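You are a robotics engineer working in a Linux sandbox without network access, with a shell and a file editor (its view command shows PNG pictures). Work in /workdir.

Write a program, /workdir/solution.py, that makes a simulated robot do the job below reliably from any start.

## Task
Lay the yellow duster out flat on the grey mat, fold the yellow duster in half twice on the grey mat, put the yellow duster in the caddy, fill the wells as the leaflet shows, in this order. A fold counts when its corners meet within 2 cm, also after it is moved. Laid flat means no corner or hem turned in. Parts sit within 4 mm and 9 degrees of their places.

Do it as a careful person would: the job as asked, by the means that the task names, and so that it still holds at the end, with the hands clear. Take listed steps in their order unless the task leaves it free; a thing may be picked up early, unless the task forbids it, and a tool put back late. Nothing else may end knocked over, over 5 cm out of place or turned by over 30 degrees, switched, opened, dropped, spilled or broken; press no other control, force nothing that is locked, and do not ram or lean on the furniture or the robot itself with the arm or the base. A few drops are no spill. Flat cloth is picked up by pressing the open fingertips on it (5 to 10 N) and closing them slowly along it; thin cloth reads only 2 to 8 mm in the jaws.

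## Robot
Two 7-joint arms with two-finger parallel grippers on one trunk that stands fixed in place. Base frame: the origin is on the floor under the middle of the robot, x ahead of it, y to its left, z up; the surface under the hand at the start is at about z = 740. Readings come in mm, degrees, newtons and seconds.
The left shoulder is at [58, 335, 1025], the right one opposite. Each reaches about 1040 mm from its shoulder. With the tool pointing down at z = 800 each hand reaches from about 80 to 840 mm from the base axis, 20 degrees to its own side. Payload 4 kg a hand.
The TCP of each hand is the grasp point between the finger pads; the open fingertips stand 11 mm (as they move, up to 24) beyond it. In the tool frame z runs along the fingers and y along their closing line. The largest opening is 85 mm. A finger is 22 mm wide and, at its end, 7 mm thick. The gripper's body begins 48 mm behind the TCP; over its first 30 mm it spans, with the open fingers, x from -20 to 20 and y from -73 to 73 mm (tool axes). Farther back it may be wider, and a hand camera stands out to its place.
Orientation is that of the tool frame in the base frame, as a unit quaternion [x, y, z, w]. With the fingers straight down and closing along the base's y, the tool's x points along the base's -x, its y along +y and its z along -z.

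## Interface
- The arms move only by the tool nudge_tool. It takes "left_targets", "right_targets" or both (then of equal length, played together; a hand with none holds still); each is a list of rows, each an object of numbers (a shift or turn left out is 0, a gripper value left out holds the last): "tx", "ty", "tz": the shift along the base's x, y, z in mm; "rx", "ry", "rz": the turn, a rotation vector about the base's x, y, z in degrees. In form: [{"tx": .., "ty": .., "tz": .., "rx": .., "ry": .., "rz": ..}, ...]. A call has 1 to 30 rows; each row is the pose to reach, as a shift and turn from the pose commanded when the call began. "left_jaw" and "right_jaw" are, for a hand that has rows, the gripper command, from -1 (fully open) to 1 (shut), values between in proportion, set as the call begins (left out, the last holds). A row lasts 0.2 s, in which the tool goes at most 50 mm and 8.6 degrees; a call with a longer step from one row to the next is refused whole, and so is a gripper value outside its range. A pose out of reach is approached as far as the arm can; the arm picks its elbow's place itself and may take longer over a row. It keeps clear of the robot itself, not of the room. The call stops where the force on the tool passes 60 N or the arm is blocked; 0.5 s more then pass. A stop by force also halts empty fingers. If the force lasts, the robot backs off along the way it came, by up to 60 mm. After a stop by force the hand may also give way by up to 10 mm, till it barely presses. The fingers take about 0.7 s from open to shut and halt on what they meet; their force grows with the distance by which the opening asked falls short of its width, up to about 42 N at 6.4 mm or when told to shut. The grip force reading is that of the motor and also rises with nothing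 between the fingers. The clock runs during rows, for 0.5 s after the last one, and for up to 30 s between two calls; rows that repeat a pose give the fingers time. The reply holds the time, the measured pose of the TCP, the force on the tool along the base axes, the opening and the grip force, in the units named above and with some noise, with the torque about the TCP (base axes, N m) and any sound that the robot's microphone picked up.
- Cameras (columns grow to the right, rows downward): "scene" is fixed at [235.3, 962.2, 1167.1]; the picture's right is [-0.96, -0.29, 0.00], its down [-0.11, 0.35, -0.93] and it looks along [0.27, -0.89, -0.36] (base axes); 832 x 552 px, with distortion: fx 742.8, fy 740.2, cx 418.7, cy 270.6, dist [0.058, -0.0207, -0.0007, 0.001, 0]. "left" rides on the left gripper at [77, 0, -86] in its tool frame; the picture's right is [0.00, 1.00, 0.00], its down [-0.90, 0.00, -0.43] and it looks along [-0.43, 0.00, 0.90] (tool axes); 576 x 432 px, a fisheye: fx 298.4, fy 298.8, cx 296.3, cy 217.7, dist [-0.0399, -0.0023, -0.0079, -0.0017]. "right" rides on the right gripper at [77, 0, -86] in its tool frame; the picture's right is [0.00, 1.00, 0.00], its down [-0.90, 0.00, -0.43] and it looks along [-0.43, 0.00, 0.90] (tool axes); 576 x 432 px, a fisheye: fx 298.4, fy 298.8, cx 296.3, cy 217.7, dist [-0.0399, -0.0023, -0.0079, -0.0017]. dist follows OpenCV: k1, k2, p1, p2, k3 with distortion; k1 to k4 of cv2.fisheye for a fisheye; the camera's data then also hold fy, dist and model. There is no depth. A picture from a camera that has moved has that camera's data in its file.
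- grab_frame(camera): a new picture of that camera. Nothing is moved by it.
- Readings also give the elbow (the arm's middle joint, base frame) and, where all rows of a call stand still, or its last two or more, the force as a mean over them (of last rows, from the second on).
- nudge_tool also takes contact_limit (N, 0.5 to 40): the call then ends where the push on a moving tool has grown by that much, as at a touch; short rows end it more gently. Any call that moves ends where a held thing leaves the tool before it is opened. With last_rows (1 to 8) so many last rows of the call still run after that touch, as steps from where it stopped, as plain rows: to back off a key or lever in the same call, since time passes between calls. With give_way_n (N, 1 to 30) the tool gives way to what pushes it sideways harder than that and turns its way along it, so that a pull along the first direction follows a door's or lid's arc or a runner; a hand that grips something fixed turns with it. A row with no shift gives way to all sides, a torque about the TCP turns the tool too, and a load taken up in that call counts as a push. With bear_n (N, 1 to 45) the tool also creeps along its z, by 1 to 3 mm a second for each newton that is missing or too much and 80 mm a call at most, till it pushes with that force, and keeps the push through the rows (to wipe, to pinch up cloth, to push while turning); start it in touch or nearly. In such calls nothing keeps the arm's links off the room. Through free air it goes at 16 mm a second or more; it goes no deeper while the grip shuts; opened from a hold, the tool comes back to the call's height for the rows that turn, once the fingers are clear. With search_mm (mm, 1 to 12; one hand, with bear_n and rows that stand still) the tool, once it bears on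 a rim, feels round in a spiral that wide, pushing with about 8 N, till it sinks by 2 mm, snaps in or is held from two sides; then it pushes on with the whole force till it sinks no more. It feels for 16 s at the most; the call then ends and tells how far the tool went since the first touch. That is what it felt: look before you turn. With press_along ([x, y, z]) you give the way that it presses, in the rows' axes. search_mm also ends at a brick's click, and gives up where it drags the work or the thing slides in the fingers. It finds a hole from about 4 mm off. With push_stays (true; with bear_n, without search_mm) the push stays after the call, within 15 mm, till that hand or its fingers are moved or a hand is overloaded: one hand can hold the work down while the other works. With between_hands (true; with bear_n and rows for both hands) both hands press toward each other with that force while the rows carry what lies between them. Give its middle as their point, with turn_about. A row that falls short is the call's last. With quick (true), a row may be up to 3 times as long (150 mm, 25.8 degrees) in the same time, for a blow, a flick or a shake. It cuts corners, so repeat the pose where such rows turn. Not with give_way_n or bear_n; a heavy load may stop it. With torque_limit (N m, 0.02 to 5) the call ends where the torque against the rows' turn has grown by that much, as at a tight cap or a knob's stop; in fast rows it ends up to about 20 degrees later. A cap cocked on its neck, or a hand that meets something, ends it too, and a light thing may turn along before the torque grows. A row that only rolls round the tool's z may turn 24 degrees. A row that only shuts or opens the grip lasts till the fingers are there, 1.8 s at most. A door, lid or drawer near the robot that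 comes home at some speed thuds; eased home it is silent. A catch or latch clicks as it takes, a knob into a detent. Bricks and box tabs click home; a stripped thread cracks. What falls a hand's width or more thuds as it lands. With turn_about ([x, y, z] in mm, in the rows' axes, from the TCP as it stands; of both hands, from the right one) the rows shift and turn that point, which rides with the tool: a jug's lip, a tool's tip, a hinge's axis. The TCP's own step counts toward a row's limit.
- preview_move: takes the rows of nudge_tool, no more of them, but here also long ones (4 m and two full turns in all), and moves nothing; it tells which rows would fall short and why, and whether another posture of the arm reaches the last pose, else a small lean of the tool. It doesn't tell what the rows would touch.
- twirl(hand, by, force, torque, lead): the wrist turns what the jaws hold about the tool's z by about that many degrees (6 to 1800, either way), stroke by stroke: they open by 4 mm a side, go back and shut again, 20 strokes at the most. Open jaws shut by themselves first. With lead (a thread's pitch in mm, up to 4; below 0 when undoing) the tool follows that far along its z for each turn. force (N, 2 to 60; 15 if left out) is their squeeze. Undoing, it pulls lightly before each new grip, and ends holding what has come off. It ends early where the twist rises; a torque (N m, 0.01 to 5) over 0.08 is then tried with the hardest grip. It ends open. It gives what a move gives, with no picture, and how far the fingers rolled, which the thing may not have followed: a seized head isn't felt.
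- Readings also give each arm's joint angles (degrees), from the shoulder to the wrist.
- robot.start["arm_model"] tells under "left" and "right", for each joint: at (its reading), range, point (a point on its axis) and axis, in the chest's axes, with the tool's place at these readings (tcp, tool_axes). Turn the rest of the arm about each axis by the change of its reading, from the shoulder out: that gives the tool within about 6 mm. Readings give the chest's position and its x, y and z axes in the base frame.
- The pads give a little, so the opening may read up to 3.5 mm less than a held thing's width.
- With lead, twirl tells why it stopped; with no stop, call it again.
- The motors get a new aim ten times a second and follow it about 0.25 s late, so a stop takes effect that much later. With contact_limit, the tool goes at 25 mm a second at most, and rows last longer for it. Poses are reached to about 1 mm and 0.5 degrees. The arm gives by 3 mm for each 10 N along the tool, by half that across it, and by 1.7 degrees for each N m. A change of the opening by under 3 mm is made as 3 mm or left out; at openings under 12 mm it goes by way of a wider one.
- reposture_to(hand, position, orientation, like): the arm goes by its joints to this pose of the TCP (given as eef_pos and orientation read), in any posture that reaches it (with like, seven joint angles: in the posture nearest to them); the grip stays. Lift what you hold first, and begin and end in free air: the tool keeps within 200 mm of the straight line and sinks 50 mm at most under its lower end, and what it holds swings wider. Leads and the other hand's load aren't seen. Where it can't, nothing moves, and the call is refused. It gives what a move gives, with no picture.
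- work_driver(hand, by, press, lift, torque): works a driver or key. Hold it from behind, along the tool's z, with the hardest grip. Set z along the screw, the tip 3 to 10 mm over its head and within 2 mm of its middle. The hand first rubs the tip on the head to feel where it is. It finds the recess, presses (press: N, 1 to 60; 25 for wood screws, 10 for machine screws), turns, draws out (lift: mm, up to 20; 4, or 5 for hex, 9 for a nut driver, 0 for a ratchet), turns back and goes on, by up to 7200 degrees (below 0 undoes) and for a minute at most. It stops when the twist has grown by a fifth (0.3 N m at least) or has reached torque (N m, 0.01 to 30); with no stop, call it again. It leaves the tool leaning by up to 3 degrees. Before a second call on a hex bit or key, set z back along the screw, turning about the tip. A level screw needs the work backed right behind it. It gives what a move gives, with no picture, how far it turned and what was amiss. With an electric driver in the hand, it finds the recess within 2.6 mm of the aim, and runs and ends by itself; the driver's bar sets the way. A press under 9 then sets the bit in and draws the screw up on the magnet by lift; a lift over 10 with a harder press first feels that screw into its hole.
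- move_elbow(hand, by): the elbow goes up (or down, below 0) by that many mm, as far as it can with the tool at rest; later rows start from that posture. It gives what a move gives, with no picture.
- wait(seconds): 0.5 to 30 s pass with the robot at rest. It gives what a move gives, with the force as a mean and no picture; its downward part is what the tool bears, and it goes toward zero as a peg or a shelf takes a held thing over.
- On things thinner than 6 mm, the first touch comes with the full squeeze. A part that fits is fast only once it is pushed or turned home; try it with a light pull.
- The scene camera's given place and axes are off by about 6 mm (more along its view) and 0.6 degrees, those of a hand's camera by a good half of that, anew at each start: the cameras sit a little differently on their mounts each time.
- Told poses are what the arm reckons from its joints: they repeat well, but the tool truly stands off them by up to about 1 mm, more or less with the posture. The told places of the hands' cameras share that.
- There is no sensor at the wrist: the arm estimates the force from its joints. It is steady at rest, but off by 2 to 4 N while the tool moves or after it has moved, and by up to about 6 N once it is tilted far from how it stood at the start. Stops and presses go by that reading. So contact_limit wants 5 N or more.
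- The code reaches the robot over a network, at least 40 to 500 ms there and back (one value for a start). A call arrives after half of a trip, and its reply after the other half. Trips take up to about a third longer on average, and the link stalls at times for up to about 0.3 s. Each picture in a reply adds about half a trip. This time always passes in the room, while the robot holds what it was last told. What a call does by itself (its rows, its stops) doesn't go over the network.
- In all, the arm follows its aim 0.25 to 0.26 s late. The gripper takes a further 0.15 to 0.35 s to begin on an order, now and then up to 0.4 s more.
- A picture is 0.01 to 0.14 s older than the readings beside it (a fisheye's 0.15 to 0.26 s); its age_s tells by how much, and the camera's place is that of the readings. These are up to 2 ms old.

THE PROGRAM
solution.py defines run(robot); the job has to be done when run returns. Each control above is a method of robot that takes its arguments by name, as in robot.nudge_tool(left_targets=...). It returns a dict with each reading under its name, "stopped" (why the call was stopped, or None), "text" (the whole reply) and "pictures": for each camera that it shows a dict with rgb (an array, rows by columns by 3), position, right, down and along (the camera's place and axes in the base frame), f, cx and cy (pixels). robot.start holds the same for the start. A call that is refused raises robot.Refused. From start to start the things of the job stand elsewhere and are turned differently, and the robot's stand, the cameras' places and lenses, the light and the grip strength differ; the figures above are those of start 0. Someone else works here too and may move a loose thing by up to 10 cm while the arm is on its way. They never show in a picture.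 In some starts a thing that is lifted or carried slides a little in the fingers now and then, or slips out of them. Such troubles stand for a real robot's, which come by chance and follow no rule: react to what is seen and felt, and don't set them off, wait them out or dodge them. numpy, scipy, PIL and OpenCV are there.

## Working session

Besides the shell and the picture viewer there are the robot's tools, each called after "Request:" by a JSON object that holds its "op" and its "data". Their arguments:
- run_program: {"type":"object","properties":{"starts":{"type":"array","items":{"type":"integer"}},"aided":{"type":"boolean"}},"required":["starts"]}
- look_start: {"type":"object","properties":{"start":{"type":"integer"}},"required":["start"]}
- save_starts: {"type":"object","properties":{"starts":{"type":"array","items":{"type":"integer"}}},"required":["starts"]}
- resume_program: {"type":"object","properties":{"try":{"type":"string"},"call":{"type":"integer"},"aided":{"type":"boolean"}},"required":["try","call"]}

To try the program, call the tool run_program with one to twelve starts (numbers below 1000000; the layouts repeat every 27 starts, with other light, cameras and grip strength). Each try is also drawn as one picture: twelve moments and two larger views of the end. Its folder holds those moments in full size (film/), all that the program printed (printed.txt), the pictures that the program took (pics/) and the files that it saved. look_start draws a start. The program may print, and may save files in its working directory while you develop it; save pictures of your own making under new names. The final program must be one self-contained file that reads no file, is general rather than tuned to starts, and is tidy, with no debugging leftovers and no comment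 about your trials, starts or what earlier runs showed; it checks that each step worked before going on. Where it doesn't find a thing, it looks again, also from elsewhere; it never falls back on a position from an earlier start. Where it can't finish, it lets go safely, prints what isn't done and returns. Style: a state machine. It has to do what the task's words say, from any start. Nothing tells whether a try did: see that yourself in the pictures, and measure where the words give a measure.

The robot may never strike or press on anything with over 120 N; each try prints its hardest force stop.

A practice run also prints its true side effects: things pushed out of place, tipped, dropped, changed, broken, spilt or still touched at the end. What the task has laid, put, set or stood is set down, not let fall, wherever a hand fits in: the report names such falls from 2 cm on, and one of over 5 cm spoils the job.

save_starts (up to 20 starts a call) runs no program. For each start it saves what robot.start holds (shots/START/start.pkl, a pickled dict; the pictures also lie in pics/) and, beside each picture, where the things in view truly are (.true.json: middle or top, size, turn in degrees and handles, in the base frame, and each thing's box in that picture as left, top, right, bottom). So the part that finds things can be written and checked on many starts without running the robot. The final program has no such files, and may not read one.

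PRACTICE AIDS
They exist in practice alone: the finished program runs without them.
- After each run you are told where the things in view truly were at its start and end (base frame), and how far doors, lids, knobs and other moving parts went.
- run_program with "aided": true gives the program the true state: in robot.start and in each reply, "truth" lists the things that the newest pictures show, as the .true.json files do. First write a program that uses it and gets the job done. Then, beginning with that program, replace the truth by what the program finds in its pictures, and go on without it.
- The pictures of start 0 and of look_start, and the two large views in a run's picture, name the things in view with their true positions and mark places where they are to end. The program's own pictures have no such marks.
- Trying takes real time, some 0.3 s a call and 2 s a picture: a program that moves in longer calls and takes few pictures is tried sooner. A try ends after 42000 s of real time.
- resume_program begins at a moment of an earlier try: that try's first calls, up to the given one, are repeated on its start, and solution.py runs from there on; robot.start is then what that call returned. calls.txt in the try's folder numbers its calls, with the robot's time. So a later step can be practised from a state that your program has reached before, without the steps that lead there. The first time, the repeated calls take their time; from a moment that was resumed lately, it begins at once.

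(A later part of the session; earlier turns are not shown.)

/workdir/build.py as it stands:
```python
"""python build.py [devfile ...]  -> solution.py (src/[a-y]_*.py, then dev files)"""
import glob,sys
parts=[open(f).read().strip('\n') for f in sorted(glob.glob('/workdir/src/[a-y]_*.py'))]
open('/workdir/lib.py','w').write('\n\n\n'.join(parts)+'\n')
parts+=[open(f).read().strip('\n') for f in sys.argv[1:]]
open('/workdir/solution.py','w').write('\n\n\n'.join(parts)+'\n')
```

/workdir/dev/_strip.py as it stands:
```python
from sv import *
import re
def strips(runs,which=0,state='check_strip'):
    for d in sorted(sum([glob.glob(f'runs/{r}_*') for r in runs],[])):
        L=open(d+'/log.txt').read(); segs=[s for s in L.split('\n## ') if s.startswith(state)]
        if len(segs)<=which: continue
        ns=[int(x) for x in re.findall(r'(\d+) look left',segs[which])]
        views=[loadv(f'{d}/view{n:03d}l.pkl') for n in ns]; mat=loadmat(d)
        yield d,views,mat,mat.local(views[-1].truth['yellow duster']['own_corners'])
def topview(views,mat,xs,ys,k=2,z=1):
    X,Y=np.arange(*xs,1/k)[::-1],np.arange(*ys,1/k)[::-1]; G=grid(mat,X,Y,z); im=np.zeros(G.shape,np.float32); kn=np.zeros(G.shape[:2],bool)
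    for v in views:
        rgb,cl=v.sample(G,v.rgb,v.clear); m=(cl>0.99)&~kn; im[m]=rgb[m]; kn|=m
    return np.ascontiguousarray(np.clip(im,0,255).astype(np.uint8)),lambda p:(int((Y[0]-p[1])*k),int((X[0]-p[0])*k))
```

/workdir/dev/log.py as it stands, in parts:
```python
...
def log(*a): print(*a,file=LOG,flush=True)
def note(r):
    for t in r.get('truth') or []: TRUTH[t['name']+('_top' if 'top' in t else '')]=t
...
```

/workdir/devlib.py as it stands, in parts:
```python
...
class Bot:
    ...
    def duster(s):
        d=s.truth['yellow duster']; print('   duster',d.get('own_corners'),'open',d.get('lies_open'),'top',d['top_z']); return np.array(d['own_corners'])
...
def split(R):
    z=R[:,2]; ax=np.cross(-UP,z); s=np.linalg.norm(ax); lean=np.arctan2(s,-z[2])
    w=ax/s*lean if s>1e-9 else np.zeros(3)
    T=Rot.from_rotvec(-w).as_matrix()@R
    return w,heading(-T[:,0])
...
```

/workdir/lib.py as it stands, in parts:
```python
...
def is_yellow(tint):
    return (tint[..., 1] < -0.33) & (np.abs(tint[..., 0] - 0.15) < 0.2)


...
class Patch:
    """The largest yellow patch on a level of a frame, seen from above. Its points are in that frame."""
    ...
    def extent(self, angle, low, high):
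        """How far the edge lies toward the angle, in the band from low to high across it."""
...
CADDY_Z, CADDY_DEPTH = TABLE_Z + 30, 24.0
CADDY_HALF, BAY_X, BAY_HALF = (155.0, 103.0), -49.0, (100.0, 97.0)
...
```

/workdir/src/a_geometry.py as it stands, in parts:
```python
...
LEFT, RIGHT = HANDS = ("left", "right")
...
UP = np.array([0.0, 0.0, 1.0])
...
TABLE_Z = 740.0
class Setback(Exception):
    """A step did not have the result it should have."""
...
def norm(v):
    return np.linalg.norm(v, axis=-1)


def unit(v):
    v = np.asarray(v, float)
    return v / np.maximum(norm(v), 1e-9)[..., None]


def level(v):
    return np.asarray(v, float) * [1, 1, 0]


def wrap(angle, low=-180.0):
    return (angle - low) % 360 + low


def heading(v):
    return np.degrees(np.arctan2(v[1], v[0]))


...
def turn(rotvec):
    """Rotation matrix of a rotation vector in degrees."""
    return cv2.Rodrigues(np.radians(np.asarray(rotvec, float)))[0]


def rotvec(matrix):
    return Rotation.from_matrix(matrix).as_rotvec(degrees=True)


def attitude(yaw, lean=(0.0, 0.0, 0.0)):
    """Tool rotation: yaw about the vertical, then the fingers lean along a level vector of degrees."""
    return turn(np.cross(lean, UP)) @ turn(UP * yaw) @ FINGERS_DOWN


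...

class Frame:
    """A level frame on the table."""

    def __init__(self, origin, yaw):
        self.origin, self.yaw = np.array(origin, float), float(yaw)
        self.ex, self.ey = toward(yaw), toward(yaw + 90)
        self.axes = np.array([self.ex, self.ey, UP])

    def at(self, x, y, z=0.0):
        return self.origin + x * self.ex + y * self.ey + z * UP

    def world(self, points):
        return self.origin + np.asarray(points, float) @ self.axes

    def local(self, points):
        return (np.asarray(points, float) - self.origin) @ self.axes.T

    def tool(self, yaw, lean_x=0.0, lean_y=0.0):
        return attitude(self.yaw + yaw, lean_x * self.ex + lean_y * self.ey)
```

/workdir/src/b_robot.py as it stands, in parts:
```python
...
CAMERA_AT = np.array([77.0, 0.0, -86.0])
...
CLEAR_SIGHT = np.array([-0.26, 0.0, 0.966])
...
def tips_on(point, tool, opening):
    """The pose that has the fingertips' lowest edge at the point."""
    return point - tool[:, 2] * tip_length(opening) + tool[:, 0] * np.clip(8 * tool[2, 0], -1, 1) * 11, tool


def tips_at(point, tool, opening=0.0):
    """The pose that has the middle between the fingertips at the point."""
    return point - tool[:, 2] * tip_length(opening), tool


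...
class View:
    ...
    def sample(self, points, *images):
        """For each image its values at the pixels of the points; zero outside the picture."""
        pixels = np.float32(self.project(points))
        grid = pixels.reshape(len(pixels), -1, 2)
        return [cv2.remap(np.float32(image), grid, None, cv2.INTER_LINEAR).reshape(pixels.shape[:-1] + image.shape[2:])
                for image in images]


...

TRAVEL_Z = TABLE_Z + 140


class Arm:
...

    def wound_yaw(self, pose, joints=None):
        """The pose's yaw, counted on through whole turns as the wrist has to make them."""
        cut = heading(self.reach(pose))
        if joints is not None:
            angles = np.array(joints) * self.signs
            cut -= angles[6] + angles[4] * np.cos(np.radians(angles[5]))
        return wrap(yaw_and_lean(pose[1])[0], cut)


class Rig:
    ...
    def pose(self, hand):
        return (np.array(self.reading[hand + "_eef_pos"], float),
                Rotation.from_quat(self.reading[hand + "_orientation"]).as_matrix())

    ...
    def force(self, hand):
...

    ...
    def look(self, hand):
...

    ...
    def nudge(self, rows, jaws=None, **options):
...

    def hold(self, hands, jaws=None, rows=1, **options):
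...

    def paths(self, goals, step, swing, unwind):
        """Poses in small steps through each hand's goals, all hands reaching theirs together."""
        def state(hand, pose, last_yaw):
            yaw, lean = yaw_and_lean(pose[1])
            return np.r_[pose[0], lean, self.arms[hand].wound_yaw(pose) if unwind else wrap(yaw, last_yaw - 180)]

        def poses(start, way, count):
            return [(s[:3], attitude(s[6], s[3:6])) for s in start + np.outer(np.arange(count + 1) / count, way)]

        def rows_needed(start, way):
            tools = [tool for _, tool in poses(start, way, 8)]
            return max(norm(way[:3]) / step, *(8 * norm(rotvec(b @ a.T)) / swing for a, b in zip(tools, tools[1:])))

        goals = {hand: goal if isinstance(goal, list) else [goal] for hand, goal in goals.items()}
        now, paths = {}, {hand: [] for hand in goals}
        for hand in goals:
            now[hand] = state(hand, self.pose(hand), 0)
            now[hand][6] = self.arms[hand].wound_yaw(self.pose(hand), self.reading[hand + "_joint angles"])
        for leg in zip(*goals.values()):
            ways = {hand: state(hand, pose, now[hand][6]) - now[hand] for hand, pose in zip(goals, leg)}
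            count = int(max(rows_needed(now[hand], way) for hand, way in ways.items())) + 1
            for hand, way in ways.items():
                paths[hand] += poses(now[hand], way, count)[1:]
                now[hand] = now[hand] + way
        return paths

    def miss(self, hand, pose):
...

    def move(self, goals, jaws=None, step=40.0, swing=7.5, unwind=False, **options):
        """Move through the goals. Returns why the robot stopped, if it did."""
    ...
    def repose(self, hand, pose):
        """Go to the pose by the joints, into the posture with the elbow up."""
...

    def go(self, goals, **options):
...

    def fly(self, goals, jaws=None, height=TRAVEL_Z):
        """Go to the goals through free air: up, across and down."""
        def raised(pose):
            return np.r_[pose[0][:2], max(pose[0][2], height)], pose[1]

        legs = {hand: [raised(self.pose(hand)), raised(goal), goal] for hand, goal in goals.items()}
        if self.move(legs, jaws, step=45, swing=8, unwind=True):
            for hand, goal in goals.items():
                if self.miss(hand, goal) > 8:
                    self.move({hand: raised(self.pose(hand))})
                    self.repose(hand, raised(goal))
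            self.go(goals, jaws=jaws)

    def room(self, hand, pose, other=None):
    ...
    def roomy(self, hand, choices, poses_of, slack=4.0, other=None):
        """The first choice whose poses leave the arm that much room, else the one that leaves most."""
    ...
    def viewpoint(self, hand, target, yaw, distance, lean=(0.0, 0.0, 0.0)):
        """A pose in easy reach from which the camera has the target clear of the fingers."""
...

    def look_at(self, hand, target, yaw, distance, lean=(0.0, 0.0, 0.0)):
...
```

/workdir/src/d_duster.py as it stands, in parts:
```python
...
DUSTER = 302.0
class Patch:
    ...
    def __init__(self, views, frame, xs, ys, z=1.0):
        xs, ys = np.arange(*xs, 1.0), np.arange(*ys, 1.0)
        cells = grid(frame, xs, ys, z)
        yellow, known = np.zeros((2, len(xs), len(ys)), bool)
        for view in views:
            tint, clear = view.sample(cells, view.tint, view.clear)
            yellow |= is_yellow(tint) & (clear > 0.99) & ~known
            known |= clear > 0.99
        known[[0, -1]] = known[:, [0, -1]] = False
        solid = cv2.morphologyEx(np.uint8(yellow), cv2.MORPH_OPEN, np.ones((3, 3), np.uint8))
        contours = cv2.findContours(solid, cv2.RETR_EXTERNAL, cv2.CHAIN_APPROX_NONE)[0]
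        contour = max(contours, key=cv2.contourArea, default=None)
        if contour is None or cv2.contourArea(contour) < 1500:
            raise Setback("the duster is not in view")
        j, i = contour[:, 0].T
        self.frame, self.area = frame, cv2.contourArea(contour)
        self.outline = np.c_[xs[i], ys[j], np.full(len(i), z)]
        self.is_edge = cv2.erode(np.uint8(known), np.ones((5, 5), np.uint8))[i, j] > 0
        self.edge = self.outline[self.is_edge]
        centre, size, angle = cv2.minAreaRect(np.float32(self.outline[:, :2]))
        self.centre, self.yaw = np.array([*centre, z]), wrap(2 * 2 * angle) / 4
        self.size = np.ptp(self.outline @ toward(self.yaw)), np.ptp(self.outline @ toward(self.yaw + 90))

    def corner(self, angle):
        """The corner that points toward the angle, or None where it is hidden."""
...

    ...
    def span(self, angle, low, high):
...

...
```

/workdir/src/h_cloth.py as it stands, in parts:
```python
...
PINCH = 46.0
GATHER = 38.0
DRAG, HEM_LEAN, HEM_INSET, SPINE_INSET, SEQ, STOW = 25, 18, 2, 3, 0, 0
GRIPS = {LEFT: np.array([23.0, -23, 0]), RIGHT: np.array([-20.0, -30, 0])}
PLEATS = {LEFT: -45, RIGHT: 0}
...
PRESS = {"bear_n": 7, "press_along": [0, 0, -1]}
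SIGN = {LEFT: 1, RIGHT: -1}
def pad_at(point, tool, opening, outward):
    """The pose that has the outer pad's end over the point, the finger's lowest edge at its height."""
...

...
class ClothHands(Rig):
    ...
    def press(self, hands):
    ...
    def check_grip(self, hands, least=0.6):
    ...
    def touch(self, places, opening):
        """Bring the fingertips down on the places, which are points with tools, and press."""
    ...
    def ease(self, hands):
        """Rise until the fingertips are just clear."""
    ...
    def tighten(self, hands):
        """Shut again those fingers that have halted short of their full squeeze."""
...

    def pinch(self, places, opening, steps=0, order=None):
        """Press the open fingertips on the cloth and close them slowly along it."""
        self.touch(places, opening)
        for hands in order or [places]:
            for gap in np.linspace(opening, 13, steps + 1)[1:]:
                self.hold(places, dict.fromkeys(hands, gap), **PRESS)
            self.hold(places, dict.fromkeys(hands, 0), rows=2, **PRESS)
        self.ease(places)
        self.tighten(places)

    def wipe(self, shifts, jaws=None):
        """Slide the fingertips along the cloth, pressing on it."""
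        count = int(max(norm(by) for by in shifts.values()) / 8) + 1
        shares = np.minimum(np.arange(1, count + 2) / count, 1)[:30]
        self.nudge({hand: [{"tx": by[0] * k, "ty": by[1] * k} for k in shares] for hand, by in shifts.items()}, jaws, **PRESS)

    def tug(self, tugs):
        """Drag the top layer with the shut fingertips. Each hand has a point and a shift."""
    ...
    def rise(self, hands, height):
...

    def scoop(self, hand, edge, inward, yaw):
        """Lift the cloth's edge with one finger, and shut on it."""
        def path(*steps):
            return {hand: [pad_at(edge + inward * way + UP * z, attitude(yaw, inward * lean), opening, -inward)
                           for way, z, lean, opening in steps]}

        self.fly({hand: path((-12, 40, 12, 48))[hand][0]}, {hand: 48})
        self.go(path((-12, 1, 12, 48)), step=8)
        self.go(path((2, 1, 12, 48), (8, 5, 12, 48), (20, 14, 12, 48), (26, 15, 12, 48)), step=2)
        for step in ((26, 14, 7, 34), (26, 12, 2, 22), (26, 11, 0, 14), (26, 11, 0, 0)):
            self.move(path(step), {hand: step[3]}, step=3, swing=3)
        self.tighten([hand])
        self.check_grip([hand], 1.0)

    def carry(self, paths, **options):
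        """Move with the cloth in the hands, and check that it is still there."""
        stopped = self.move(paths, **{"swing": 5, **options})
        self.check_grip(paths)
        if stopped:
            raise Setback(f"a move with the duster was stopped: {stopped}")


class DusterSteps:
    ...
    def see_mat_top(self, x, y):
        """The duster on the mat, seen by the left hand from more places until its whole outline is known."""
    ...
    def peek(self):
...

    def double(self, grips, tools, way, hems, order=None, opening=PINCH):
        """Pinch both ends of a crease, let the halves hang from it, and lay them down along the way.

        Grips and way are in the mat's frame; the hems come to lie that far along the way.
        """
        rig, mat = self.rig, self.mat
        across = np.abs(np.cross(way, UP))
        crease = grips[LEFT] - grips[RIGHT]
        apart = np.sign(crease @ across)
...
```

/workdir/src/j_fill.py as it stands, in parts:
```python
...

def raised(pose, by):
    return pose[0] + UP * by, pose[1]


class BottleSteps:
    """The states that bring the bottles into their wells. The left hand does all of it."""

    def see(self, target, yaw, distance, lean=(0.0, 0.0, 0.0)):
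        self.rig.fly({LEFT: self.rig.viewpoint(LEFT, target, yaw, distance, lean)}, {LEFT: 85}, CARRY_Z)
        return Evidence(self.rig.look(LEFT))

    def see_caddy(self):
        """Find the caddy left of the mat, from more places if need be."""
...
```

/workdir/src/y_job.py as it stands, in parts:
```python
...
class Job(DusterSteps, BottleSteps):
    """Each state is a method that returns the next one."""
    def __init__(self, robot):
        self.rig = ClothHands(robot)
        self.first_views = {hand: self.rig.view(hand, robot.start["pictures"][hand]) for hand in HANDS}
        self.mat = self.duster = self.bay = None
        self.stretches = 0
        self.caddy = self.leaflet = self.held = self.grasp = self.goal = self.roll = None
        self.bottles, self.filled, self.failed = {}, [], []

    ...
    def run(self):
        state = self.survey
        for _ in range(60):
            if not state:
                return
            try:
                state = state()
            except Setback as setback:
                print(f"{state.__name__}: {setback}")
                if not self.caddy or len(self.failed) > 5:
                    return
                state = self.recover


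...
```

View /workdir/v/a.png

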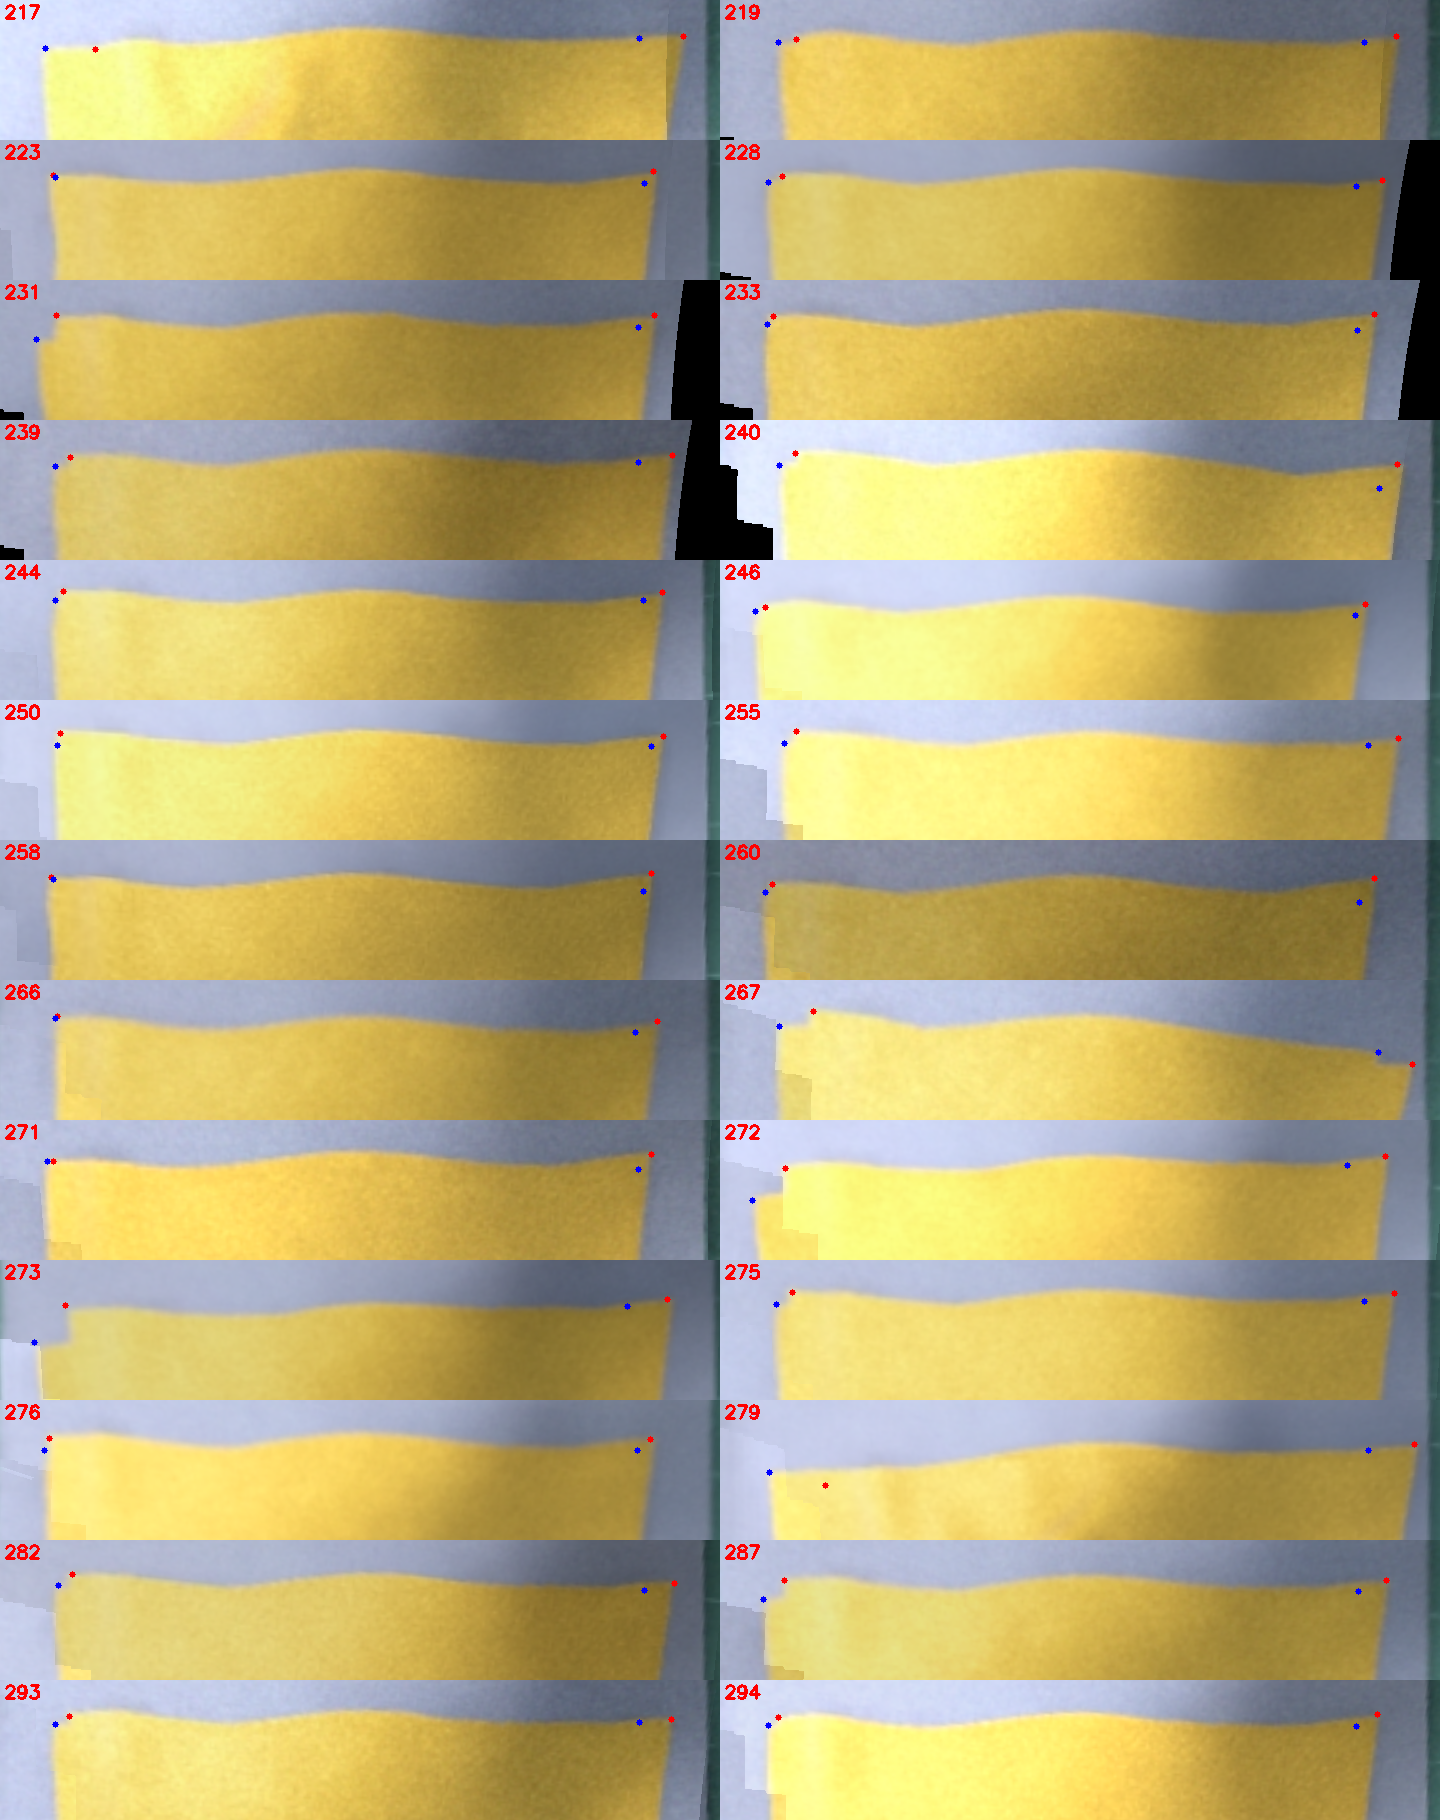

